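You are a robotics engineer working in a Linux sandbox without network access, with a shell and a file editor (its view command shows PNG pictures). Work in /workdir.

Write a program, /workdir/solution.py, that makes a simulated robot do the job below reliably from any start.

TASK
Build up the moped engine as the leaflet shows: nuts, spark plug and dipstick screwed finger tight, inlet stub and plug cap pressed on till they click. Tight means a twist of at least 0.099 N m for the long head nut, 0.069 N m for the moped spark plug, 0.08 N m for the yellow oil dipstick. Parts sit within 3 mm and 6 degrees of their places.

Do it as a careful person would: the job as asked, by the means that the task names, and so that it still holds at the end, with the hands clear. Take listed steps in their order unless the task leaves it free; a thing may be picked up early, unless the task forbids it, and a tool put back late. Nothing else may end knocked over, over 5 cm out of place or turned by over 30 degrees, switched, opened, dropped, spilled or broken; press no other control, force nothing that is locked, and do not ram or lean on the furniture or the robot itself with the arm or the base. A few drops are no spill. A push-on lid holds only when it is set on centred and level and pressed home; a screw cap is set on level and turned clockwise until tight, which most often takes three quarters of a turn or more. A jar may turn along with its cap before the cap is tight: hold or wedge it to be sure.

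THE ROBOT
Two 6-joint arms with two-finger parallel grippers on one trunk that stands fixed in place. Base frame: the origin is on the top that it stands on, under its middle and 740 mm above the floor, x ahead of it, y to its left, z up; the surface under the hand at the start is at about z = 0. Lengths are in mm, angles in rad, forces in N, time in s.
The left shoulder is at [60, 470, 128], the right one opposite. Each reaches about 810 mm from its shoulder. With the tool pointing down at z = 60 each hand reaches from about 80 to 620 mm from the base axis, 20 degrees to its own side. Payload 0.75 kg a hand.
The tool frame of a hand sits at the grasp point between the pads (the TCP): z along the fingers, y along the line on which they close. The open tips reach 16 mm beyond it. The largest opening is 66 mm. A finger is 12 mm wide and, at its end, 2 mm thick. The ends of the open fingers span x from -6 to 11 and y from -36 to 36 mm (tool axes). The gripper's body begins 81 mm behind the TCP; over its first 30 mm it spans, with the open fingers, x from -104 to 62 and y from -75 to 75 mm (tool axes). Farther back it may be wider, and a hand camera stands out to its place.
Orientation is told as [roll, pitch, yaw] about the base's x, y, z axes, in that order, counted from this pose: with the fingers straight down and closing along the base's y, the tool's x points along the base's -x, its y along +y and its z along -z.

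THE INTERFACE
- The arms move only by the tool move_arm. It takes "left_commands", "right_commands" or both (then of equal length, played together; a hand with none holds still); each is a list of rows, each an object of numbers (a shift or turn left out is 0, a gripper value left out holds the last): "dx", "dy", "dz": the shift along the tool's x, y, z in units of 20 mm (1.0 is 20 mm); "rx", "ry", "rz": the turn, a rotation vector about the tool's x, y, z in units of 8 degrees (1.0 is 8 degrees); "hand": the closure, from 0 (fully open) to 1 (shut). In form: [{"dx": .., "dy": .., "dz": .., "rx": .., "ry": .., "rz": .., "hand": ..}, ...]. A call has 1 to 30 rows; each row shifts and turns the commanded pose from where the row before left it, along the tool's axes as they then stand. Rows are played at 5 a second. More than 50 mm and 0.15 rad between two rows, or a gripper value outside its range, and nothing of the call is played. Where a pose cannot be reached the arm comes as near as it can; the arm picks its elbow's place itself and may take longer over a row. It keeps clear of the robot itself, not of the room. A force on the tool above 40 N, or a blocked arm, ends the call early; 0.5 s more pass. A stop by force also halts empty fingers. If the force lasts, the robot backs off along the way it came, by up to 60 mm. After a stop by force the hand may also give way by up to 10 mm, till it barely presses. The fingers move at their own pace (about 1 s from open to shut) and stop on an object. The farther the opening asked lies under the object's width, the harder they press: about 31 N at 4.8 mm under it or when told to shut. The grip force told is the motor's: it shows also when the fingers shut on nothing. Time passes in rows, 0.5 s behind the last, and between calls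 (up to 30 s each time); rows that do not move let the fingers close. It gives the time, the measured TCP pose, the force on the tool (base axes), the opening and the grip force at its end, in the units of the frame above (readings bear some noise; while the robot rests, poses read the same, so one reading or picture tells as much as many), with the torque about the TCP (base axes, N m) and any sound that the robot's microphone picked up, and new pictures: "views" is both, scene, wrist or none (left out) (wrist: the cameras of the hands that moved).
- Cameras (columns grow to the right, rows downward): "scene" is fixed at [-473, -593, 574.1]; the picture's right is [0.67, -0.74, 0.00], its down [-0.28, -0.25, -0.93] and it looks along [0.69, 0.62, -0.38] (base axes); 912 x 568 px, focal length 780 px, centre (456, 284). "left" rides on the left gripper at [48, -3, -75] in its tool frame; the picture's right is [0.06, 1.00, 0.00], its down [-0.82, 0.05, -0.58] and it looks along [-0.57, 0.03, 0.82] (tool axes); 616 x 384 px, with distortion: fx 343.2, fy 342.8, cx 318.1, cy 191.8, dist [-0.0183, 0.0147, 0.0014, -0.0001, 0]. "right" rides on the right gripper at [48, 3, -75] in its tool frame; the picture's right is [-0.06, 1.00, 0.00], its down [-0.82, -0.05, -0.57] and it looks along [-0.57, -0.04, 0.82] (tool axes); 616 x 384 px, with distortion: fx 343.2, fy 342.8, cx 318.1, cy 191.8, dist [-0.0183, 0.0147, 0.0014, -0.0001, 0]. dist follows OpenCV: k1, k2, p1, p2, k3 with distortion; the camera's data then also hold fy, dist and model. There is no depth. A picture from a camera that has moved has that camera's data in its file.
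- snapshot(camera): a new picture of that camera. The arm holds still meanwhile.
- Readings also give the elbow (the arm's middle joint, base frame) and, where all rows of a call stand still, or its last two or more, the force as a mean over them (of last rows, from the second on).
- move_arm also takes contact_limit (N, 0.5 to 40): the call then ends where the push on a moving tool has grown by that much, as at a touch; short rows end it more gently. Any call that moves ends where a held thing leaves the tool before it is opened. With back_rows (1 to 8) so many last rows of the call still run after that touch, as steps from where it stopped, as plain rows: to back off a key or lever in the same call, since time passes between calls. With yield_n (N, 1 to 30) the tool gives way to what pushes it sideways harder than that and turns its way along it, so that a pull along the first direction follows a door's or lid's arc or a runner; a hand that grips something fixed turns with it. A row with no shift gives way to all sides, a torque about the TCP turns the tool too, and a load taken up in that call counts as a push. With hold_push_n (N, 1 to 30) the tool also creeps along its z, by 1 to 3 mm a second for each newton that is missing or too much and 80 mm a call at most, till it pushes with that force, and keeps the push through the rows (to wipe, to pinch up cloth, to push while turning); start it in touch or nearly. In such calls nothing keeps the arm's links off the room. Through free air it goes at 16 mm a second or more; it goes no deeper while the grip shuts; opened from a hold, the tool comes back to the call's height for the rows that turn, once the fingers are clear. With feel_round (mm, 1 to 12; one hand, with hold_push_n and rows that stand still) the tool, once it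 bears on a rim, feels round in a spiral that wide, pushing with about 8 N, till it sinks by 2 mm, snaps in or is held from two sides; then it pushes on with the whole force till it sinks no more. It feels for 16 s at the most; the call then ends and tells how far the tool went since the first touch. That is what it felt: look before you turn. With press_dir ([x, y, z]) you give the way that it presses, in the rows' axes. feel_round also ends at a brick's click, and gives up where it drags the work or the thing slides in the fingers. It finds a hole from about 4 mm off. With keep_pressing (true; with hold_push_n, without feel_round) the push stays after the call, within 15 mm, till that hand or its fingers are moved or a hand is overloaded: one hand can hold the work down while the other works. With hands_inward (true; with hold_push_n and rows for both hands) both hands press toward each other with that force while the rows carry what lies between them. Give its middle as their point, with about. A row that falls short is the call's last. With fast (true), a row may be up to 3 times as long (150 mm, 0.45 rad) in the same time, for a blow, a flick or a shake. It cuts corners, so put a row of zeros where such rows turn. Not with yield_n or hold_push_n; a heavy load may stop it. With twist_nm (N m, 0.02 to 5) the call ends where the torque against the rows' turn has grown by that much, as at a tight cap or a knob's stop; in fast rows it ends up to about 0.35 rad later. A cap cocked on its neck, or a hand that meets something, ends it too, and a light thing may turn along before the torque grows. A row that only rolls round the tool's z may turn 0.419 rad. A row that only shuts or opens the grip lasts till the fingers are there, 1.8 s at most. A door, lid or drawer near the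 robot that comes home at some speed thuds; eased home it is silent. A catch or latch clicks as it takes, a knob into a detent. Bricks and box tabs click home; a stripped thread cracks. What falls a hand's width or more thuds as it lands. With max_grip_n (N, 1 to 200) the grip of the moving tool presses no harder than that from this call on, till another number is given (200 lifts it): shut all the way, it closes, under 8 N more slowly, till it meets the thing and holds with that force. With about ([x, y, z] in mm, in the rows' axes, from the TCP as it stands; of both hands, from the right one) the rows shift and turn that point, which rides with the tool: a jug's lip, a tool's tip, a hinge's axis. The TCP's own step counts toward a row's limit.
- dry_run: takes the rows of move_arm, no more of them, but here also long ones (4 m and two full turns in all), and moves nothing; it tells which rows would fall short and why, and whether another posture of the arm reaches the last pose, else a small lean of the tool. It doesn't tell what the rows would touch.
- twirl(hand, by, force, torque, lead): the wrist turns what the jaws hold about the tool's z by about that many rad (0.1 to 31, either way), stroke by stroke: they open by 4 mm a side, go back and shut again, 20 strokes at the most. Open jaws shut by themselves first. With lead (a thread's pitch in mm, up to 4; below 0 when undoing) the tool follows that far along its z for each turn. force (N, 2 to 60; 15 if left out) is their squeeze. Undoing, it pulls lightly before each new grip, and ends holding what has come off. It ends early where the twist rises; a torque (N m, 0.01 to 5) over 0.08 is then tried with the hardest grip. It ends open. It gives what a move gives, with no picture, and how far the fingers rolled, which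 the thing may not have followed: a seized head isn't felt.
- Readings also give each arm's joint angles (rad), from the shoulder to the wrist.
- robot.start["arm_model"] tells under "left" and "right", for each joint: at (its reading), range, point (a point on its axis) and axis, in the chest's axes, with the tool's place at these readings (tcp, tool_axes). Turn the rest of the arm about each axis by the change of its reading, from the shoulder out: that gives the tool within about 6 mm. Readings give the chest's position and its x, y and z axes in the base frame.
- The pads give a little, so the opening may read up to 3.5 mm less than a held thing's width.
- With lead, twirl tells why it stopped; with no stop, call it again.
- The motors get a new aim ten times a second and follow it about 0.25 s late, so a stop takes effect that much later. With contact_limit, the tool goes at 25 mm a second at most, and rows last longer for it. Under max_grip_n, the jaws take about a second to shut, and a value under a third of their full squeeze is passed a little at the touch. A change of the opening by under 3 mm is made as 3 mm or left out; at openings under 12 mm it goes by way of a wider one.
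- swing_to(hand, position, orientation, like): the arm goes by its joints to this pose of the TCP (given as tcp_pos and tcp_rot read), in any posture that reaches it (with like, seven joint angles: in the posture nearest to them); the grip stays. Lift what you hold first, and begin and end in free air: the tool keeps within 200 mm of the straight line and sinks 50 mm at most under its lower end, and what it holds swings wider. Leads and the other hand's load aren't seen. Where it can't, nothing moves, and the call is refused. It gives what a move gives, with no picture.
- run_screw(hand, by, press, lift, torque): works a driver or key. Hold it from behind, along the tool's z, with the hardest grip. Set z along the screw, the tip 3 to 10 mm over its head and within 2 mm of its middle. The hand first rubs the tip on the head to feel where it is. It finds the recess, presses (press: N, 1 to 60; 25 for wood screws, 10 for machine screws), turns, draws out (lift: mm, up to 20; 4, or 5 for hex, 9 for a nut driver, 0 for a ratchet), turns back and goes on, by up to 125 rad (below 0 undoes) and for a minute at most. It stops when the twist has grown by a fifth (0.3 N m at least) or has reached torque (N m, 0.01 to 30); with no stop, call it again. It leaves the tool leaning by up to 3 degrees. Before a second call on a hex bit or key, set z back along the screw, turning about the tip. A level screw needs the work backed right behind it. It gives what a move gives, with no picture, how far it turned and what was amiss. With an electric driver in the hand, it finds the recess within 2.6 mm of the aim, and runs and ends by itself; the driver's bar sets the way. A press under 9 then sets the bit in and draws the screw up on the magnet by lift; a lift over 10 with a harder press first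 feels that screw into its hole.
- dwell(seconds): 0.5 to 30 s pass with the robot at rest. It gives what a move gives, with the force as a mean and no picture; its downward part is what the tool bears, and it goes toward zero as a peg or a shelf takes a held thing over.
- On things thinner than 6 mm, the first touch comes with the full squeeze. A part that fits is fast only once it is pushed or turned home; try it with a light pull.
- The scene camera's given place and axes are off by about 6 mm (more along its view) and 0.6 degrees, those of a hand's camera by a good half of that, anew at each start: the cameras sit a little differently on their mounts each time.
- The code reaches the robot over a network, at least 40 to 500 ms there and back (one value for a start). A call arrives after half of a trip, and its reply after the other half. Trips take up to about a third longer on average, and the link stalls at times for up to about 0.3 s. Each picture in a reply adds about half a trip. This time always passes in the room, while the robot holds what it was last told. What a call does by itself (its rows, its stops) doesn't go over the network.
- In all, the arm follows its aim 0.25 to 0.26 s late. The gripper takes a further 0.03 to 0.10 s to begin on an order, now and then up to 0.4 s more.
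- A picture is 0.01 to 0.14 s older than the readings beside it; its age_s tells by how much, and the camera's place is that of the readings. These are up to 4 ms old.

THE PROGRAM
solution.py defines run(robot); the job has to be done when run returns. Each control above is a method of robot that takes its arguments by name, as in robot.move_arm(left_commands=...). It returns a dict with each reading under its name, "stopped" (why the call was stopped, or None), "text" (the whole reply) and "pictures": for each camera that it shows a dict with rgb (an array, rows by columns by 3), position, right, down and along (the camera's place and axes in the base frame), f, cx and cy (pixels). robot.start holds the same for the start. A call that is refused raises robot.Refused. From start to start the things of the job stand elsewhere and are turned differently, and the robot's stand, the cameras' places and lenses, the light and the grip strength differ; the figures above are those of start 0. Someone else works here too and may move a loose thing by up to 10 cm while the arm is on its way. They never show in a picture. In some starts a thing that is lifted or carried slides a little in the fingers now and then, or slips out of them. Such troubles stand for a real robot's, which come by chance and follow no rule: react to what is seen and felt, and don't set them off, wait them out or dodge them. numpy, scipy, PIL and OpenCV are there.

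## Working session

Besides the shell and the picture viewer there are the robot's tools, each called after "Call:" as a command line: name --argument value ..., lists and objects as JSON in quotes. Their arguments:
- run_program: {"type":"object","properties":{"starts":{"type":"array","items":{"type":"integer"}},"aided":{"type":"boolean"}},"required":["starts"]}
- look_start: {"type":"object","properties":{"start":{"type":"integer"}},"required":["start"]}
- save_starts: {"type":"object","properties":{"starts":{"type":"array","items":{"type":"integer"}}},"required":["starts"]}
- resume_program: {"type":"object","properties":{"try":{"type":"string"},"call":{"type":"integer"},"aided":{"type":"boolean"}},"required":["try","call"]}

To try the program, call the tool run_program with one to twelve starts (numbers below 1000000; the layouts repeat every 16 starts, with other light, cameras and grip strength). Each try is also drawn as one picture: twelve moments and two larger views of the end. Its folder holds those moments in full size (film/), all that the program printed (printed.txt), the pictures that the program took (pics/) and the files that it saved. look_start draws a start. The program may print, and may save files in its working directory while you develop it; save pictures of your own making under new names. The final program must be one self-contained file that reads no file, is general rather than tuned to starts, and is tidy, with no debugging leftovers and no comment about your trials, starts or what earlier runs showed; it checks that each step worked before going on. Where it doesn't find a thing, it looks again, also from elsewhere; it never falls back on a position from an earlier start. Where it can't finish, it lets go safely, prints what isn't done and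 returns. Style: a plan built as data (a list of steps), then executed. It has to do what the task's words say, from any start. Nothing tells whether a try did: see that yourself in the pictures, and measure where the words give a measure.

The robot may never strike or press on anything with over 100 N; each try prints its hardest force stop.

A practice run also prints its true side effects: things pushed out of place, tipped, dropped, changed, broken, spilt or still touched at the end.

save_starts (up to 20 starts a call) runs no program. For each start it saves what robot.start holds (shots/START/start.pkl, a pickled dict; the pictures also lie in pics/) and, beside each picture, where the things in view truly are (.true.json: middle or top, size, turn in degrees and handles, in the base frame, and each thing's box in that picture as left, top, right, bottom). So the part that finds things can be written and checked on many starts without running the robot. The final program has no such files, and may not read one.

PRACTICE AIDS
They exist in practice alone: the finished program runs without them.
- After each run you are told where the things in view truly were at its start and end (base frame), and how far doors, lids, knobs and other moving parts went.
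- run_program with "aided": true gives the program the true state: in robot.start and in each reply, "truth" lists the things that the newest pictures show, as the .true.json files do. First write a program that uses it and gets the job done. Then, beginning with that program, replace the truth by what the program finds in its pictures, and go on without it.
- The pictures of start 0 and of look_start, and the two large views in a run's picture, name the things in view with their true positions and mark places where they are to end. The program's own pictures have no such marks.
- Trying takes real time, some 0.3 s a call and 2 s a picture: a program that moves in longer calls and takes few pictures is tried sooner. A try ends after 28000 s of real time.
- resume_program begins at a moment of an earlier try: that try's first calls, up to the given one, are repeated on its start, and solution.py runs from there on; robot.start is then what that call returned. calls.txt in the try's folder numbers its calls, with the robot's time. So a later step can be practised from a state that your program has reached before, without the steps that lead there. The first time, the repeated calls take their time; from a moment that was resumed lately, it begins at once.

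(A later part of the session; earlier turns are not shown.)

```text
truly, at the end (base frame, mm): green base gasket middle [295.0, 204.0, 101.0], turned -180.0 degrees; cylinder barrel middle [129.0, 268.0, 35.0], turned -124.0 degrees; copper head gasket middle [328.0, 562.0, 25.0], turned -75.0 degrees; cylinder head middle [305.0, 384.0, 18.0], turned -73.0 degrees; thick head washer middle [218.0, -46.0, 22.0], turned -90.0 degrees; thick head washer middle [218.0, -86.0, 22.0], turned -90.0 degrees; thick head washer middle [219.0, -126.0, 22.0], turned -90.0 degrees; thick head washer middle [219.0, -166.0, 22.0], turned -90.0 degrees; reed valve block middle [295.0, 121.0, 89.0], turned -90.0 degrees; long head nut middle [378.0, 259.0, 12.0], turned 0.0 degrees; long head nut middle [440.0, -173.0, 7.0], turned 106.0 degrees; long head nut middle [326.0, -128.0, 19.0], turned 157.0 degrees; black inlet stub middle [295.0, 121.0, 112.0], turned -57.0 degrees; yellow oil dipstick middle [295.0, 59.0, 100.0], turned -60.0 degrees; moped spark plug middle [375.0, -133.0, 64.0], turned -90.0 degrees; red plug cap middle [138.0, -1.0, 10.0], turned 54.0 degrees
Trouble: the inlet stub sits askew in the fingers.
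Traceback (most recent call last):
  File "solution.py", line 2450, in run
    while left and succeeds(carry_out, bench, left[0]):
                   ~~~~~~~~^^^^^^^^^^^^^^^^^^^^^^^^^^^
  File "solution.py", line 2402, in succeeds
    action(*arguments)
    ~~~~~~^^^^^^^^^^^^
  File "solution.py", line 2426, in carry_out
    if not unseen and not succeeds(mount, bench, step, part):
                          ~~~~~~~~^^^^^^^^^^^^^^^^^^^^^^^^^^
  File "solution.py", line 2402, in succeeds
    action(*arguments)
    ~~~~~~^^^^^^^^^^^^
  File "solution.py", line 2358, in mount
    arm = bring(bench, step, part)
  File "solution.py", line 2129, in bring
    arm = next((arm for arm in bench.arms.values() if arm.load), None) or fetch(bench, part, final)
                                                                          ~~~~~^^^^^^^^^^^^^^^^^^^^
  File "solution.py", line 2111, in fetch
    bench.locate(arm, part)
    ~~~~~~~~~~~~^^^^^^^^^^^
  File "solution.py", line 1829, in locate
    if not part.lost and self.confirm(part, self.inspect(arm, part)):
                         ~~~~~~~~~~~~^^^^^^^^^^^^^^^^^^^^^^^^^^^^^^^
  File "solution.py", line 1791, in confirm
    poses = self.sightings(part, views, part.kind.shape.radius + 25, ledges, 110 if part.lost else -np.inf)
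  File "solution.py", line 1778, in sightings
    space, found = Space(screens), find(kind, views, others, area, 3 if radius < 100 else min(5 + radius // 50, 16), ledges)
                                   ~~~~^^^^^^^^^^^^^^^^^^^^^^^^^^^^^^^^^^^^^^^^^^^^^^^^^^^^^^^^^^^^^^^^^^^^^^^^^^^^^^^^^^^^^
  File "solution.py", line 1186, in find
    for i in peaks[np.argsort(-answer.flat[peaks])[:2 * places]]]
                   ~~~~~~~~~~~~~~~~~~~~~~~~~~~~~~~^^^^^^^^^^^^^
TypeError: slice indices must be integers or None or have an __index__ method

start 61: the program crashed; ended at 1087 s after 442 calls; force stops 0; side effects: none; picture: runs/051_start61/film.png
truly, at the start (base frame, mm): green base gasket middle [220.0, 435.0, 25.0], turned -90.0 degrees; cylinder barrel middle [110.0, 302.0, 35.0], turned -118.0 degrees; copper head gasket middle [330.0, 436.0, 25.0], turned -90.0 degrees; cylinder head middle [258.0, 276.0, 18.0], turned 20.0 degrees; thick head washer middle [225.0, -152.0, 22.0], turned -90.0 degrees; thick head washer middle [225.0, -192.0, 22.0], turned -90.0 degrees; thick head washer middle [225.0, -232.0, 22.0], turned -90.0 degrees; thick head washer middle [225.0, -272.0, 22.0], turned -90.0 degrees; reed valve block middle [135.0, -54.0, 23.0], turned -178.0 degrees; long head nut middle [112.0, 133.0, 7.0], turned -11.0 degrees; long head nut middle [191.0, -105.0, 7.0], turned 4.0 degrees; long head nut middle [306.0, -164.0, 19.0], turned 19.0 degrees; long head nut middle [59.0, -97.0, 7.0], turned 129.0 degrees; black inlet stub middle [315.0, -102.0, 16.0], turned 131.0 degrees; yellow oil dipstick middle [212.0, -329.0, 26.0], turned 133.0 degrees; moped spark plug middle [381.0, -240.0, 64.0], turned -90.0 degrees
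truly, at the end (base frame, mm): green base gasket middle [296.0, 106.0, 101.0], turned -180.0 degrees; cylinder barrel middle [110.0, 302.0, 35.0], turned -118.0 degrees; copper head gasket middle [330.0, 436.0, 25.0], turned -90.0 degrees; cylinder head middle [258.0, 276.0, 18.0], turned 20.0 degrees; thick head washer middle [225.0, -152.0, 22.0], turned -90.0 degrees; thick head washer middle [225.0, -192.0, 22.0], turned -90.0 degrees; thick head washer middle [225.0, -232.0, 22.0], turned -90.0 degrees; thick head washer middle [225.0, -272.0, 22.0], turned -90.0 degrees; reed valve block middle [295.0, 21.0, 89.0], turned 90.0 degrees; long head nut middle [112.0, 133.0, 7.0], turned -11.0 degrees; long head nut middle [191.0, -105.0, 7.0], turned 4.0 degrees; long head nut middle [306.0, -164.0, 19.0], turned 16.0 degrees; long head nut middle [59.0, -97.0, 7.0], turned 129.0 degrees; black inlet stub middle [295.0, 21.0, 112.0], turned 131.0 degrees; yellow oil dipstick middle [295.0, -41.0, 100.0], turned 58.0 degrees; moped spark plug middle [381.0, -240.0, 64.0], turned -90.0 degrees
Trouble: the dipstick is not where it was.
Trouble: the dipstick slipped out of the fingers.
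Traceback (most recent call last):
  File "solution.py", line 2450, in run
    while left and succeeds(carry_out, bench, left[0]):
                   ~~~~~~~~^^^^^^^^^^^^^^^^^^^^^^^^^^^
  File "solution.py", line 2402, in succeeds
    action(*arguments)
    ~~~~~~^^^^^^^^^^^^
  File "solution.py", line 2426, in carry_out
    if not unseen and not succeeds(mount, bench, step, part):
                          ~~~~~~~~^^^^^^^^^^^^^^^^^^^^^^^^^^
  File "solution.py", line 2402, in succeeds
    action(*arguments)
    ~~~~~~^^^^^^^^^^^^
  File "solution.py", line 2358, in mount
    arm = bring(bench, step, part)
  File "solution.py", line 2129, in bring
    arm = next((arm for arm in bench.arms.values() if arm.load), None) or fetch(bench, part, final)
                                                                          ~~~~~^^^^^^^^^^^^^^^^^^^^
  File "solution.py", line 2111, in fetch
    bench.locate(arm, part)
    ~~~~~~~~~~~~^^^^^^^^^^^
  File "solution.py", line 1829, in locate
    if not part.lost and self.confirm(part, self.inspect(arm, part)):
                         ~~~~~~~~~~~~^^^^^^^^^^^^^^^^^^^^^^^^^^^^^^^
  File "solution.py", line 1791, in confirm
    poses = self.sightings(part, views, part.kind.shape.radius + 25, ledges, 110 if part.lost else -np.inf)
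  File "solution.py", line 1778, in sightings
    space, found = Space(screens), find(kind, views, others, area, 3 if radius < 100 else min(5 + radius // 50, 16), ledges)
                                   ~~~~^^^^^^^^^^^^^^^^^^^^^^^^^^^^^^^^^^^^^^^^^^^^^^^^^^^^^^^^^^^^^^^^^^^^^^^^^^^^^^^^^^^^^
  File "solution.py", line 1186, in find
    for i in peaks[np.argsort(-answer.flat[peaks])[:2 * places]]]
                   ~~~~~~~~~~~~~~~~~~~~~~~~~~~~~~~^^^^^^^^^^^^^
TypeError: slice indices must be integers or None or have an __index__ method

start 62: the program crashed; ended at 902 s after 400 calls; force stops 0; side effects: none; picture: runs/051_start62/film.png
truly, at the start (base frame, mm): green base gasket middle [257.0, 549.0, 25.0], turned -95.0 degrees; cylinder barrel middle [96.0, 252.0, 35.0], turned -79.0 degrees; copper head gasket middle [367.0, 540.0, 25.0], turned -95.0 degrees; cylinder head middle [261.0, 375.0, 18.0], turned -2.0 degrees; thick head washer middle [196.0, -26.0, 22.0], turned -88.0 degrees; thick head washer middle [198.0, -66.0, 22.0], turned -88.0 degrees; thick head washer middle [199.0, -106.0, 22.0], turned -88.0 degrees; thick head washer middle [201.0, -145.0, 22.0], turned -88.0 degrees; reed valve block middle [299.0, -241.0, 23.0], turned 93.0 degrees; long head nut middle [232.0, -127.0, 19.0], turned 92.0 degrees; long head nut middle [143.0, 88.0, 7.0], turned -26.0 degrees; long head nut middle [355.0, 129.0, 15.0], turned 54.0 degrees; long head nut middle [110.0, -280.0, 7.0], turned -41.0 degrees; black inlet stub middle [292.0, -67.0, 28.0], turned -52.0 degrees; yellow oil dipstick middle [360.0, 26.0, 22.0], turned -12.0 degrees; moped spark plug middle [356.0, -108.0, 64.0], turned -88.0 degrees
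truly, at the end (base frame, mm): green base gasket middle [295.0, 205.0, 101.0], turned -180.0 degrees; cylinder barrel middle [96.0, 252.0, 35.0], turned -79.0 degrees; copper head gasket middle [367.0, 540.0, 25.0], turned -95.0 degrees; cylinder head middle [261.0, 375.0, 18.0], turned -2.0 degrees; thick head washer middle [196.0, -26.0, 22.0], turned -88.0 degrees; thick head washer middle [198.0, -66.0, 22.0], turned -88.0 degrees; thick head washer middle [199.0, -106.0, 22.0], turned -88.0 degrees; thick head washer middle [201.0, -145.0, 22.0], turned -88.0 degrees; reed valve block middle [295.0, 121.0, 89.0], turned -90.0 degrees; long head nut middle [232.0, -127.0, 19.0], turned 93.0 degrees; long head nut middle [143.0, 88.0, 7.0], turned -26.0 degrees; long head nut middle [103.0, -94.0, 7.0], turned 174.0 degrees; long head nut middle [110.0, -280.0, 7.0], turned -41.0 degrees; black inlet stub middle [295.0, 121.0, 112.0], turned -26.0 degrees; yellow oil dipstick middle [295.0, 59.0, 100.0], turned -61.0 degrees; moped spark plug middle [356.0, -108.0, 64.0], turned -88.0 degrees
Trouble: the dipstick sits askew in the fingers.
Traceback (most recent call last):
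  File "solution.py", line 2450, in run
    while left and succeeds(carry_out, bench, left[0]):
                   ~~~~~~~~^^^^^^^^^^^^^^^^^^^^^^^^^^^
  File "solution.py", line 2402, in succeeds
    action(*arguments)
    ~~~~~~^^^^^^^^^^^^
  File "solution.py", line 2426, in carry_out
    if not unseen and not succeeds(mount, bench, step, part):
                          ~~~~~~~~^^^^^^^^^^^^^^^^^^^^^^^^^^
  File "solution.py", line 2402, in succeeds
    action(*arguments)
    ~~~~~~^^^^^^^^^^^^
  File "solution.py", line 2358, in mount
    arm = bring(bench, step, part)
  File "solution.py", line 2129, in bring
    arm = next((arm for arm in bench.arms.values() if arm.load), None) or fetch(bench, part, final)
                                                                          ~~~~~^^^^^^^^^^^^^^^^^^^^
  File "solution.py", line 2111, in fetch
    bench.locate(arm, part)
    ~~~~~~~~~~~~^^^^^^^^^^^
  File "solution.py", line 1829, in locate
    if not part.lost and self.confirm(part, self.inspect(arm, part)):
                         ~~~~~~~~~~~~^^^^^^^^^^^^^^^^^^^^^^^^^^^^^^^
  File "solution.py", line 1791, in confirm
    poses = self.sightings(part, views, part.kind.shape.radius + 25, ledges, 110 if part.lost else -np.inf)
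  File "solution.py", line 1778, in sightings
    space, found = Space(screens), find(kind, views, others, area, 3 if radius < 100 else min(5 + radius // 50, 16), ledges)
                                   ~~~~^^^^^^^^^^^^^^^^^^^^^^^^^^^^^^^^^^^^^^^^^^^^^^^^^^^^^^^^^^^^^^^^^^^^^^^^^^^^^^^^^^^^^
  File "solution.py", line 1186, in find
    for i in peaks[np.argsort(-answer.flat[peaks])[:2 * places]]]
                   ~~~~~~~~~~~~~~~~~~~~~~~~~~~~~~~^^^^^^^^^^^^^
TypeError: slice indices must be integers or None or have an __index__ method

start 64: the program crashed; ended at 799 s after 350 calls; force stops 0; side effects: none; picture: runs/051_start64/film.png
truly, at the start (base frame, mm): green base gasket middle [313.0, 459.0, 25.0], turned -90.0 degrees; cylinder barrel middle [176.0, 232.0, 35.0], turned 179.0 degrees; copper head gasket middle [423.0, 459.0, 25.0], turned -90.0 degrees; cylinder head middle [344.0, 324.0, 18.0], turned -95.0 degrees; thick head washer middle [210.0, -96.0, 22.0], turned -91.0 degrees; thick head washer middle [210.0, -136.0, 22.0], turned -91.0 degrees; thick head washer middle [209.0, -176.0, 22.0], turned -91.0 degrees; thick head washer middle [208.0, -216.0, 22.0], turned -91.0 degrees; reed valve block middle [401.0, 47.0, 23.0], turned -178.0 degrees; long head nut middle [306.0, -243.0, 19.0], turned 69.0 degrees; long head nut middle [353.0, -60.0, 7.0], turned 41.0 degrees; long head nut middle [251.0, -60.0, 12.0], turned 89.0 degrees; long head nut middle [98.0, -100.0, 7.0], turned 29.0 degrees; black inlet stub middle [269.0, -316.0, 21.0], turned 55.0 degrees; yellow oil dipstick middle [473.0, -250.0, 14.0], turned -34.0 degrees; moped spark plug middle [365.0, -186.0, 64.0], turned -91.0 degrees
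truly, at the end (base frame, mm): green base gasket middle [295.0, 155.0, 101.0], turned -180.0 degrees; cylinder barrel middle [176.0, 232.0, 35.0], turned 179.0 degrees; copper head gasket middle [423.0, 459.0, 25.0], turned -90.0 degrees; cylinder head middle [344.0, 324.0, 18.0], turned -95.0 degrees; thick head washer middle [210.0, -96.0, 22.0], turned -91.0 degrees; thick head washer middle [209.0, -136.0, 22.0], turned -91.0 degrees; thick head washer middle [209.0, -176.0, 22.0], turned -91.0 degrees; thick head washer middle [208.0, -216.0, 22.0], turned -91.0 degrees; reed valve block middle [295.0, 71.0, 89.0], turned -90.0 degrees; long head nut middle [306.0, -244.0, 19.0], turned 70.0 degrees; long head nut middle [140.0, 36.0, 7.0], turned -19.0 degrees; long head nut middle [251.0, -60.0, 12.0], turned 89.0 degrees; long head nut middle [98.0, -100.0, 7.0], turned 29.0 degrees; black inlet stub middle [295.0, 71.0, 112.0], turned 54.0 degrees; yellow oil dipstick middle [295.0, 9.0, 100.0], turned -61.0 degrees; moped spark plug middle [365.0, -186.0, 64.0], turned -91.0 degrees
Trouble: the inlet stub slipped out of the fingers.
Traceback (most recent call last):
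  File "solution.py", line 2450, in run
    while left and succeeds(carry_out, bench, left[0]):
                   ~~~~~~~~^^^^^^^^^^^^^^^^^^^^^^^^^^^
  File "solution.py", line 2402, in succeeds
    action(*arguments)
    ~~~~~~^^^^^^^^^^^^
  File "solution.py", line 2426, in carry_out
    if not unseen and not succeeds(mount, bench, step, part):
                          ~~~~~~~~^^^^^^^^^^^^^^^^^^^^^^^^^^
  File "solution.py", line 2402, in succeeds
    action(*arguments)
    ~~~~~~^^^^^^^^^^^^
  File "solution.py", line 2358, in mount
    arm = bring(bench, step, part)
  File "solution.py", line 2129, in bring
    arm = next((arm for arm in bench.arms.values() if arm.load), None) or fetch(bench, part, final)
                                                                          ~~~~~^^^^^^^^^^^^^^^^^^^^
  File "solution.py", line 2111, in fetch
    bench.locate(arm, part)
    ~~~~~~~~~~~~^^^^^^^^^^^
  File "solution.py", line 1829, in locate
    if not part.lost and self.confirm(part, self.inspect(arm, part)):
                         ~~~~~~~~~~~~^^^^^^^^^^^^^^^^^^^^^^^^^^^^^^^
  File "solution.py", line 1791, in confirm
    poses = self.sightings(part, views, part.kind.shape.radius + 25, ledges, 110 if part.lost else -np.inf)
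  File "solution.py", line 1778, in sightings
    space, found = Space(screens), find(kind, views, others, area, 3 if radius < 100 else min(5 + radius // 50, 16), ledges)
                                   ~~~~^^^^^^^^^^^^^^^^^^^^^^^^^^^^^^^^^^^^^^^^^^^^^^^^^^^^^^^^^^^^^^^^^^^^^^^^^^^^^^^^^^^^^
  File "solution.py", line 1186, in find
    for i in peaks[np.argsort(-answer.flat[peaks])[:2 * places]]]
                   ~~~~~~~~~~~~~~~~~~~~~~~~~~~~~~~^^^^^^^^^^^^^
TypeError: slice indices must be integers or None or have an __index__ method

start 65: the program crashed; ended at 838 s after 336 calls; force stops 0; side effects: none; picture: runs/051_start65/film.png
truly, at the start (base frame, mm): green base gasket middle [349.0, 432.0, 25.0], turned -84.0 degrees; cylinder barrel middle [150.0, 224.0, 35.0], turned 47.0 degrees; copper head gasket middle [458.0, 443.0, 25.0], turned -84.0 degrees; cylinder head middle [324.0, 265.0, 18.0], turned -65.0 degrees; thick head washer middle [225.0, -152.0, 22.0], turned -90.0 degrees; thick head washer middle [225.0, -192.0, 22.0], turned -90.0 degrees; thick head washer middle [225.0, -232.0, 22.0], turned -90.0 degrees; thick head washer middle [225.0, -272.0, 22.0], turned -90.0 degrees; reed valve block middle [134.0, -90.0, 23.0], turned 28.0 degrees; long head nut middle [146.0, 121.0, 7.0], turned 104.0 degrees; long head nut middle [125.0, 57.0, 7.0], turned 137.0 degrees; long head nut middle [315.0, -317.0, 19.0], turned 85.0 degrees; long head nut middle [154.0, -13.0, 7.0], turned -129.0 degrees; black inlet stub middle [172.0, -244.0, 16.0], turned -81.0 degrees; yellow oil dipstick middle [406.0, -79.0, 24.0], turned -9.0 degrees; moped spark plug middle [381.0, -240.0, 64.0], turned -90.0 degrees
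truly, at the end (base frame, mm): green base gasket middle [296.0, 104.0, 101.0], turned 180.0 degrees; cylinder barrel middle [150.0, 224.0, 35.0], turned 47.0 degrees; copper head gasket middle [458.0, 443.0, 25.0], turned -84.0 degrees; cylinder head middle [324.0, 265.0, 18.0], turned -65.0 degrees; thick head washer middle [225.0, -152.0, 22.0], turned -90.0 degrees; thick head washer middle [225.0, -192.0, 22.0], turned -90.0 degrees; thick head washer middle [225.0, -232.0, 22.0], turned -90.0 degrees; thick head washer middle [225.0, -272.0, 22.0], turned -90.0 degrees; reed valve block middle [295.0, 21.0, 89.0], turned 90.0 degrees; long head nut middle [146.0, 121.0, 7.0], turned 104.0 degrees; long head nut middle [125.0, 57.0, 7.0], turned 137.0 degrees; long head nut middle [315.0, -317.0, 19.0], turned 85.0 degrees; long head nut middle [154.0, -13.0, 7.0], turned -129.0 degrees; black inlet stub middle [295.0, 21.0, 112.0], turned 118.0 degrees; yellow oil dipstick middle [295.0, -41.0, 100.0], turned 63.0 degrees; moped spark plug middle [381.0, -240.0, 64.0], turned -90.0 degrees
Trouble: the left arm was stopped in row 2 (left hand): the held thing left the tool; the commanded pose is now the measured one.
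Trouble: the dipstick is not fast.
Traceback (most recent call last):
  File "solution.py", line 2450, in run
    while left and succeeds(carry_out, bench, left[0]):
                   ~~~~~~~~^^^^^^^^^^^^^^^^^^^^^^^^^^^
  File "solution.py", line 2402, in succeeds
    action(*arguments)
    ~~~~~~^^^^^^^^^^^^
  File "solution.py", line 2426, in carry_out
    if not unseen and not succeeds(mount, bench, step, part):
                          ~~~~~~~~^^^^^^^^^^^^^^^^^^^^^^^^^^
  File "solution.py", line 2402, in succeeds
    action(*arguments)
    ~~~~~~^^^^^^^^^^^^
  File "solution.py", line 2358, in mount
    arm = bring(bench, step, part)
  File "solution.py", line 2129, in bring
    arm = next((arm for arm in bench.arms.values() if arm.load), None) or fetch(bench, part, final)
                                                                          ~~~~~^^^^^^^^^^^^^^^^^^^^
  File "solution.py", line 2111, in fetch
    bench.locate(arm, part)
    ~~~~~~~~~~~~^^^^^^^^^^^
  File "solution.py", line 1829, in locate
    if not part.lost and self.confirm(part, self.inspect(arm, part)):
                         ~~~~~~~~~~~~^^^^^^^^^^^^^^^^^^^^^^^^^^^^^^^
  File "solution.py", line 1791, in confirm
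    poses = self.sightings(part, views, part.kind.shape.radius + 25, ledges, 110 if part.lost else -np.inf)
  File "solution.py", line 1778, in sightings
    space, found = Space(screens), find(kind, views, others, area, 3 if radius < 100 else min(5 + radius // 50, 16), ledges)
                                   ~~~~^^^^^^^^^^^^^^^^^^^^^^^^^^^^^^^^^^^^^^^^^^^^^^^^^^^^^^^^^^^^^^^^^^^^^^^^^^^^^^^^^^^^^
  File "solution.py", line 1186, in find
    for i in peaks[np.argsort(-answer.flat[peaks])[:2 * places]]]
                   ~~~~~~~~~~~~~~~~~~~~~~~~~~~~~~~^^^^^^^^^^^^^
TypeError: slice indices must be integers or None or have an __index__ method
```

```bash
cd /workdir; ls; grep -n "radius // 50" -r src; grep -n "def wrap\|on_level\|def rays\|\.rays(" -r src | cut -c1-160; grep -n "def succeeds" -A22 -r src | cut -c1-170
```

```text
KEEP
RESUME
__pycache__
an1.py
an10.py
an11.py
an12.py
an13.py
an14.py
an15.py
an16.py
an17.py
an18.py
an19.py
an2.py
an20.py
an21.py
an22.py
an23.py
an24.py
an25.py
an26.py
an27.py
an3.py
an30.py
an31.py
an32.py
an33.py
an34.py
an35.py
an36.py
an37.py
an38.py
an39.py
an4.py
an40.py
an41.py
an42.py
an43.py
an44.py
an45.py
an46.py
an47.py
an48.py
an5.py
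an50.py
an51.py
an52.py
an53.py
an54.py
an55.py
an56.py
an57.py
an58.py
an59.py
an6.py
an60.py
an61.py
an62.py
an63.py
an7.py
an8.py
an9.py
build.py
cmp.py
dbg.py
dev.py
dv.py
ed1.py
ed2.py
ed3.py
ed_tmp.py
exp
final_v1.py
lg.py
lib.py
mont.py
off.py
pics
pv.py
rec.py
runs
sfm.py
shots
show.py
solution.py
src
src_bak_ctx10
src_bak_ctx11
src_bak_ctx12
src_bak_ctx13
src_bak_ctx14
src_bak_ctx15
src_bak_ctx16
src_bak_ctx17
src_bak_ctx8
src_bak_ctx9
st.py
start0
sub.py
src/75_bench.py:153:        space, found = Space(screens), find(kind, views, others, area, 3 if radius < 100 else min(5 + radius // 50, 16), ledges)
src/20_view.py:71:    def rays(self, uv):
src/20_view.py:75:    def on_level(self, uv, z):
src/20_view.py:76:        d = self.rays(uv)
src/10_geom.py:82:def wrap(angle, period=2 * np.pi):
src/90_run.py:32:def succeeds(action, *arguments):
src/90_run.py-33-    """Tells whether the action works out; pictures that give a fit nothing to work on are a trouble, too."""
src/90_run.py-34-    try:
src/90_run.py-35-        action(*arguments)
src/90_run.py-36-    except (Trouble, ValueError, IndexError, cv2.error) as trouble:
src/90_run.py-37-        print(f"Trouble: {trouble}.")
src/90_run.py-38-        return False
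src/90_run.py-39-    return True
src/90_run.py-40-
src/90_run.py-41-
src/90_run.py-42-def make_room(bench, step):
src/90_run.py-43-    """Sets aside those parts for a step that the earlier steps would box in."""
src/90_run.py-44-    final, built = final_grips(bench, step), [(s.kind.shape, bench.engine.T @ s.seat) for s in PLAN[:PLAN.index(step)]]
src/90_run.py-45-    for part in [thing for thing in bench.things if thing.kind is step.kind]:
src/90_run.py-46-        for _ in range(3):
src/90_run.py-47-            now, later = pick_for(bench, part, final), pick_for(bench, part, final, built)
src/90_run.py-48-            if not now or later and later[0] > now[0] - 1.4:
src/90_run.py-49-                break
src/90_run.py-50-            if not succeeds(lambda: park(bench, fetch(bench, part, final))):
src/90_run.py-51-                succeeds(back_off, bench, step, part)
src/90_run.py-52-
src/90_run.py-53-
src/90_run.py-54-def carry_out(bench, step):
```

```bash
cd /workdir; cat src/75_bench.py | cut -c1-140; sed -n 60,90p src/20_view.py; sed -n 76,90p src/10_geom.py
```

```text
# --------------------------------------------------------------- the bench

# Where each hand looks from at first: x, y, z, and yaw and pitch in degrees.
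SURVEY = {
    "left": [(250, 480, 260, 0, 20), (330, 350, 280, -40, -15), (380, 300, 270, -70, 15), (250, 300, 270, 0, 20),
             (140, 320, 250, -50, 15), (130, 200, 260, 0, 25), (140, 130, 250, -65, 20), (250, 130, 280, 0, 20),
             (350, 150, 275, -35, 8), (250, 100, 290, 20, -20), (300, 200, 280, 50, -5), (350, 250, 275, -80, 0)],
    "right": [(250, -330, 250, 0, 20), (420, -300, 230, 0, 20), (330, -250, 260, 50, -15), (380, -180, 255, 60, 10),
              (350, -140, 260, 25, 10), (250, -120, 270, 0, 20), (140, -130, 250, 65, 20), (130, -170, 260, 0, 25),
              (140, -320, 250, 50, 15), (250, -100, 290, 10, -20), (300, -200, 260, 90, 0), (330, -200, 260, -50, -5)]}
LOOSE = [BARREL, HEAD, BASE_GASKET, HEAD_GASKET, CAP, DIPSTICK, REED, STUB, PLUG, WASHER, NUT]
LEDGES = (8, 22, 42, 70, 92, 102, 144, 172, 186, 210)


def outlook(arm, point, yaw, pitch, distance, sight=(-0.3, 0, 1)):
    """The pose of the tool from which its camera has the point at that distance along the line of sight."""
    return tool_at(point, yaw, pitch) @ pose(-arm.mount[:3, 3] - unit(sight) * distance)


def outlooks(arm, thing, pitches=(-15, 10), first=0):
    """Poses of the tool from which its camera looks at a thing from near by."""
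    return [outlook(arm, thing.middle, yaw * DEG, pitch * DEG, distance + 0.8 * thing.kind.shape.radius)
            for yaw, pitch, distance in product(range(first, 360, 30), pitches, (140, 200, 280))]


def area_round(point, radius):
    """The spans of x and y that lie within that radius of a point, and in or near the work area."""
    return np.array([np.clip(np.clip(at, low, high) + np.array([-radius, radius]), low - 40, high + 40)
                     for at, (low, high) in zip(point, WORK_AREA)])


class Bench:
    """The two arms, and what is known of the things before them."""

    def __init__(self, robot):
        self.arms = {}
        for hand in SIDE:
            self.arms[hand] = Arm(robot, hand, self.arms)
        self.things, self.engine, self.random = [], None, np.random.default_rng(0)

    def add(self, kind, T):
        self.things.append(Thing(kind, T))
        return self.things[-1]

    def others(self, *without):
        return [thing for thing in self.things if thing not in without and not thing.lost]

    def screens(self, arm, *without):
        """What can hide a thing from the arm's camera."""
        return screens_of(self.others(*without)) + arm_shapes(arm.other)

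    def space(self, arm, *without):
        """What the arm has to keep clear of."""
        return Space(self.screens(arm, arm.load, *without))

    def travel(self, arm, goal, look=False):
        arm.go(*route(arm, goal, self.space(arm), carried(arm)), look=look)

    def retire(self, arm):
        if norm(gap(arm.tool, arm.home)[:3]) > 30:
            self.travel(arm, arm.home)

    def survey(self, rise=0.0):
        """Looks over the whole bench, calibrates the arms by that, and finds the things."""
        views, self.things = [], [Thing(STAND, np.eye(4))]
        for arm in self.arms.values():
            arm.anchor(arm.home)
        for hand, arm in self.arms.items():
            for x, y, z, yaw, pitch in SURVEY[hand]:
                arm.go(tool_at((x, y, z + rise), yaw * DEG, pitch * DEG), look=True)
                views.append(arm.view)
            arm.go(arm.home)
        calibrate(self.arms, views)
        for arm in self.arms.values():
            balance_colours(arm, views)
        engines = [sighting.T for sighting in find(ENGINE, views, self.things) if sighting.merit > 0.6 * CREDIBLE]
        if not engines:
            raise Trouble("the engine is not to be found")
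        self.engine = self.add(ENGINE, engines[0])
        self.engine.mounted = True
        self.add(NEXT_JOB, self.engine.T)
        behind = self.engine.middle[:2, None] + [(60, 260), (-250, 250)]
        leaflets = find(LEAFLET, views, self.things, behind, places=1)
        if not leaflets:
            raise Trouble("the leaflet is not to be found")
        self.add(LEAFLET, leaflets[0].T)
        for kind in [BOARD, RACK] + LOOSE:
            count = max(1, sum(step.kind is kind for step in PLAN))
            found = [s.T for s in find(kind, views, self.others(), places=2 * count + 3) if s.merit > 0.8 * CREDIBLE]
            for k in range(count):
                self.add(kind, found[k] if k < len(found) else self.engine.T).lost = k >= len(found)
        level = levelling([thing for thing in self.others() if thing.kind in (ENGINE, BOARD, RACK, BARREL, HEAD)])
        for arm in self.arms.values():
            arm.base = level @ arm.base
        for thing in self.things[1:]:
            thing.T = level @ thing.T

    def look_from(self, arm, poses, shape, T, without, count=2, probes=None):
        """Takes pictures of a shape at T from those of the tool's poses that show it best and from different sides."""
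        probes = apply(T, shape.points[::len(shape.points) // 40 + 1] if probes is None else probes)
        target, screens, space = probes.mean(0), self.screens(arm, arm.load, without), self.space(arm)
        options, views = [], []
        for tool in poses:
            ease = comfort(arm, tool)
            if ease > -2:
                view = arm.preview(tool)
                shown = view.shows(probes, screens).mean()
                if shown > 0.15 and space.leeway(arm, tool, carried(arm)) > 8:
                    options.append((np.log(shown ** 1.5 / norm(view.eye - target)) + ease / 4, view.eye - target, tool))
        while options and len(views) < count:
            def worth(option):
                apart = min([angle_between(option[1], view.eye - target) for view in views] + [0.6])
                return option[0] + np.log(apart + 0.05) - arm.length(arm.tool, option[2]) / 2500

            tool = options.pop(np.argmax([worth(option) for option in options]))[2]
            try:
                stops = route(arm, tool, space, carried(arm))
            except Trouble:
                continue
            arm.go(*stops, look=True)
            views.append(arm.view)
        return views

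    def inspect(self, arm, thing, count=2):
        """Pictures of a thing from near by; the other hand takes them where this one cannot."""
        for arm in (arm, arm.other):
            self.retire(arm.other)
            poses = outlooks(arm, thing, first=self.random.integers(30) * thing.lost)
            views = self.look_from(arm, poses, thing.kind.shape, thing.T, thing, count)
            if views:
                return views
        return []

    def orient(self, arm, barrel):
        """Looks round the barrel until it is plain on which side its exhaust is."""
        sides, views = [barrel.T @ turn(Z, quarters * np.pi / 2) for quarters in (0, 1, -1, 2)], []
        for side in sides:
            barrel.T = side
            views += self.look_from(arm, outlooks(arm, barrel, (-35, -20)), EXHAUST, side, None, 1)
            fits = [fit(EXHAUST, T, views, (1, 1, 1, 0.01, 0.01, 0.02), 3.0, self.screens(arm, barrel))[1:] for T in sides]
            (quality, pixels), barrel.T = max(zip(fits, sides), key=lambda option: (option[0][0] - 0.3) * option[0][1])
            if quality > 0.4 and pixels > 150:
                return

    def sightings(self, part, views, radius, ledges=(), evidence=-np.inf):
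        """Poses at which the views show a loose part lying within that radius of where it was, the likeliest first."""
        if not views:
            return []
        kind, others = part.kind, self.others(part)
        screens, area = screens_of(others), area_round(part.middle, radius)
        space, found = Space(screens), find(kind, views, others, area, 3 if radius < 100 else min(5 + radius // 50, 16), ledges)
        found.append(weightiest(kind, [slide(kind.shape, part.T, views, 4, screens)[1]], views, screens))
        found = [s for s in found if s.credible and s.evidence > evidence
                 and space.clearance(s.T, [(kind.shape.cloud, 0)]) < 7 and not space.buries(s.middle + 6 * Z, 1.5)]
        if ledges and kind.small and kind.colour == "grey":
            found = [s for s in found if stands_out(kind.shape, s.T, best_views(s.middle, views, screens), screens)]
        poses = [at_rest(kind, s.T) for s in sorted(found, key=lambda s: -s.weight)]
        return [T @ turn(Z, np.pi / 2 * round(yaw_of(inv(T) @ part.T) * 2 / np.pi) * (kind is BARREL)) for T in poses]

    def confirm(self, part, views):
        """Finds from views from near by whether a loose part lies about where it is thought to, and notes where."""
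        lowest = apply(part.T, part.kind.shape.corners)[:, 2].min()
        ledges = [lowest] if part.lost or lowest > 50 else []
        poses = self.sightings(part, views, part.kind.shape.radius + 25, ledges, 110 if part.lost else -np.inf)
        part.T, part.lost = (poses[0], False) if poses else (part.T, True)
        return not part.lost

    def nearest_arm(self, point):
        return min(self.arms.values(), key=lambda arm: norm(point - SHOULDER[arm.hand]))

    def comb(self, part, radius, views, count=4):
        """Further pictures of those places within that radius of a lost part that the views show least."""
        screens, chosen = screens_of(self.others(part)), []
        space, spots = Space(screens), self.random.uniform(*area_round(part.middle, 0.8 * radius).T, (400, 2))
        points = np.array([(x, y, z) for (x, y), z in product(spots, (0, 12, *LEDGES))])
        places = points[list(map(space.bears, points))] + 3 * Z

        def shown(view):
            return view.shows(places, screens) * np.minimum(330 / norm(places - view.eye, axis=1), 1) ** 2

        options, seen = [], sum(map(shown, views), np.zeros(len(places)))
        for arm, place in product(self.arms.values(), places[:350]):
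            yaw, pitch, distance = self.random.uniform((-np.pi, -0.5, min(100 + radius, 220)), (np.pi, 0.45, 400))
            tool = outlook(arm, place, yaw, pitch, distance)
            over_bench = tool[2, 3] > 110 and all(low < at < high for at, (low, high) in zip(tool[:2, 3], WORK_AREA))
            if over_bench and comfort(arm, tool) > -2 and space.leeway(arm, tool, carried(arm)) > 20:
                options.append((arm, tool, shown(arm.preview(tool))))
        for _ in range(min(count, len(options))):
            arm, tool, showing = options.pop(np.argmax([showing @ 0.35 ** seen for _, _, showing in options]))
            chosen.append((arm, tool))
            seen += showing
        for arm, tool in sorted(chosen, key=lambda choice: choice[0].hand):
            self.retire(arm.other)
            try:
                self.travel(arm, tool, look=True)
            except Trouble:
                continue
            yield arm.view

    def locate(self, arm, part):
        """Makes sure of where a loose part lies; if it is gone, looks ever farther round."""
        if not part.lost and self.confirm(part, self.inspect(arm, part)):
            return
        last, views, tried = part.T, [], []
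        for radius in (70, 130, 200, 300, 450, 700, 1200):
            views += list(self.comb(part, radius, views))
            for T in self.sightings(part, views, radius, LEDGES)[:4]:
                part.T = T
                if sum(norm(part.middle - place) < 12 for place in tried) < 2:
                    tried.append(part.middle)
                    close = self.inspect(self.nearest_arm(part.middle), part, 3)
                    if self.confirm(part, close):
                        return
                    views += close
            part.T = last
        raise Trouble(f"the {part.kind.name} is not to be found")
        view = copy(self)
        view.tool, view.T, view.eye, view.load = np.eye(4), self.arm.mount, self.arm.mount[:3, 3], []
        return view

    def project(self, points):
        p = (np.asarray(points, float) - self.eye) @ self.T[:3, :3] @ self.K.T
        return p[..., :2] / np.maximum(p[..., 2:], 5.0)

    def depth(self, points):
        return (np.asarray(points, float) - self.eye) @ self.T[:3, 2]

    def rays(self, uv):
        uv = np.asarray(uv, float)
        return unit(np.concatenate([uv, np.ones_like(uv[..., :1])], -1) @ inv(self.K).T @ self.T[:3, :3].T)

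    def on_level(self, uv, z):
        d = self.rays(uv)
        return self.eye + d * (z - self.eye[2]) / np.minimum(d[..., 2:], -1e-3)

    def shows(self, points, screens=()):
        """Which points are in the picture and hidden neither by the fingers or their load nor by screens.

        A screen is a shape with its pose, and maybe a margin round it.
        """
        uv = self.project(points)
        shown = (uv > 4).all(1) & (uv < self.size - 5).all(1) & (self.depth(points) > 20)
        if not shown.any():
            return shown
        middle = points[shown].mean(0)
        size, sight = norm(points[shown] - middle, axis=1).max(), unit(middle - self.eye)
        for shape, T, margin in [(finger_shape(self.width), self.tool, 0.8), *self.load, *((*s, -0.25)[:3] for s in screens)]:


def heading(angle):
    return np.array([np.cos(angle), np.sin(angle), 0.0])


def wrap(angle, period=2 * np.pi):
    return (angle + period / 2) % period - period / 2


def yaw_of(T):
    return np.arctan2(T[1, 0], T[0, 0])


def angle_between(a, b):
```

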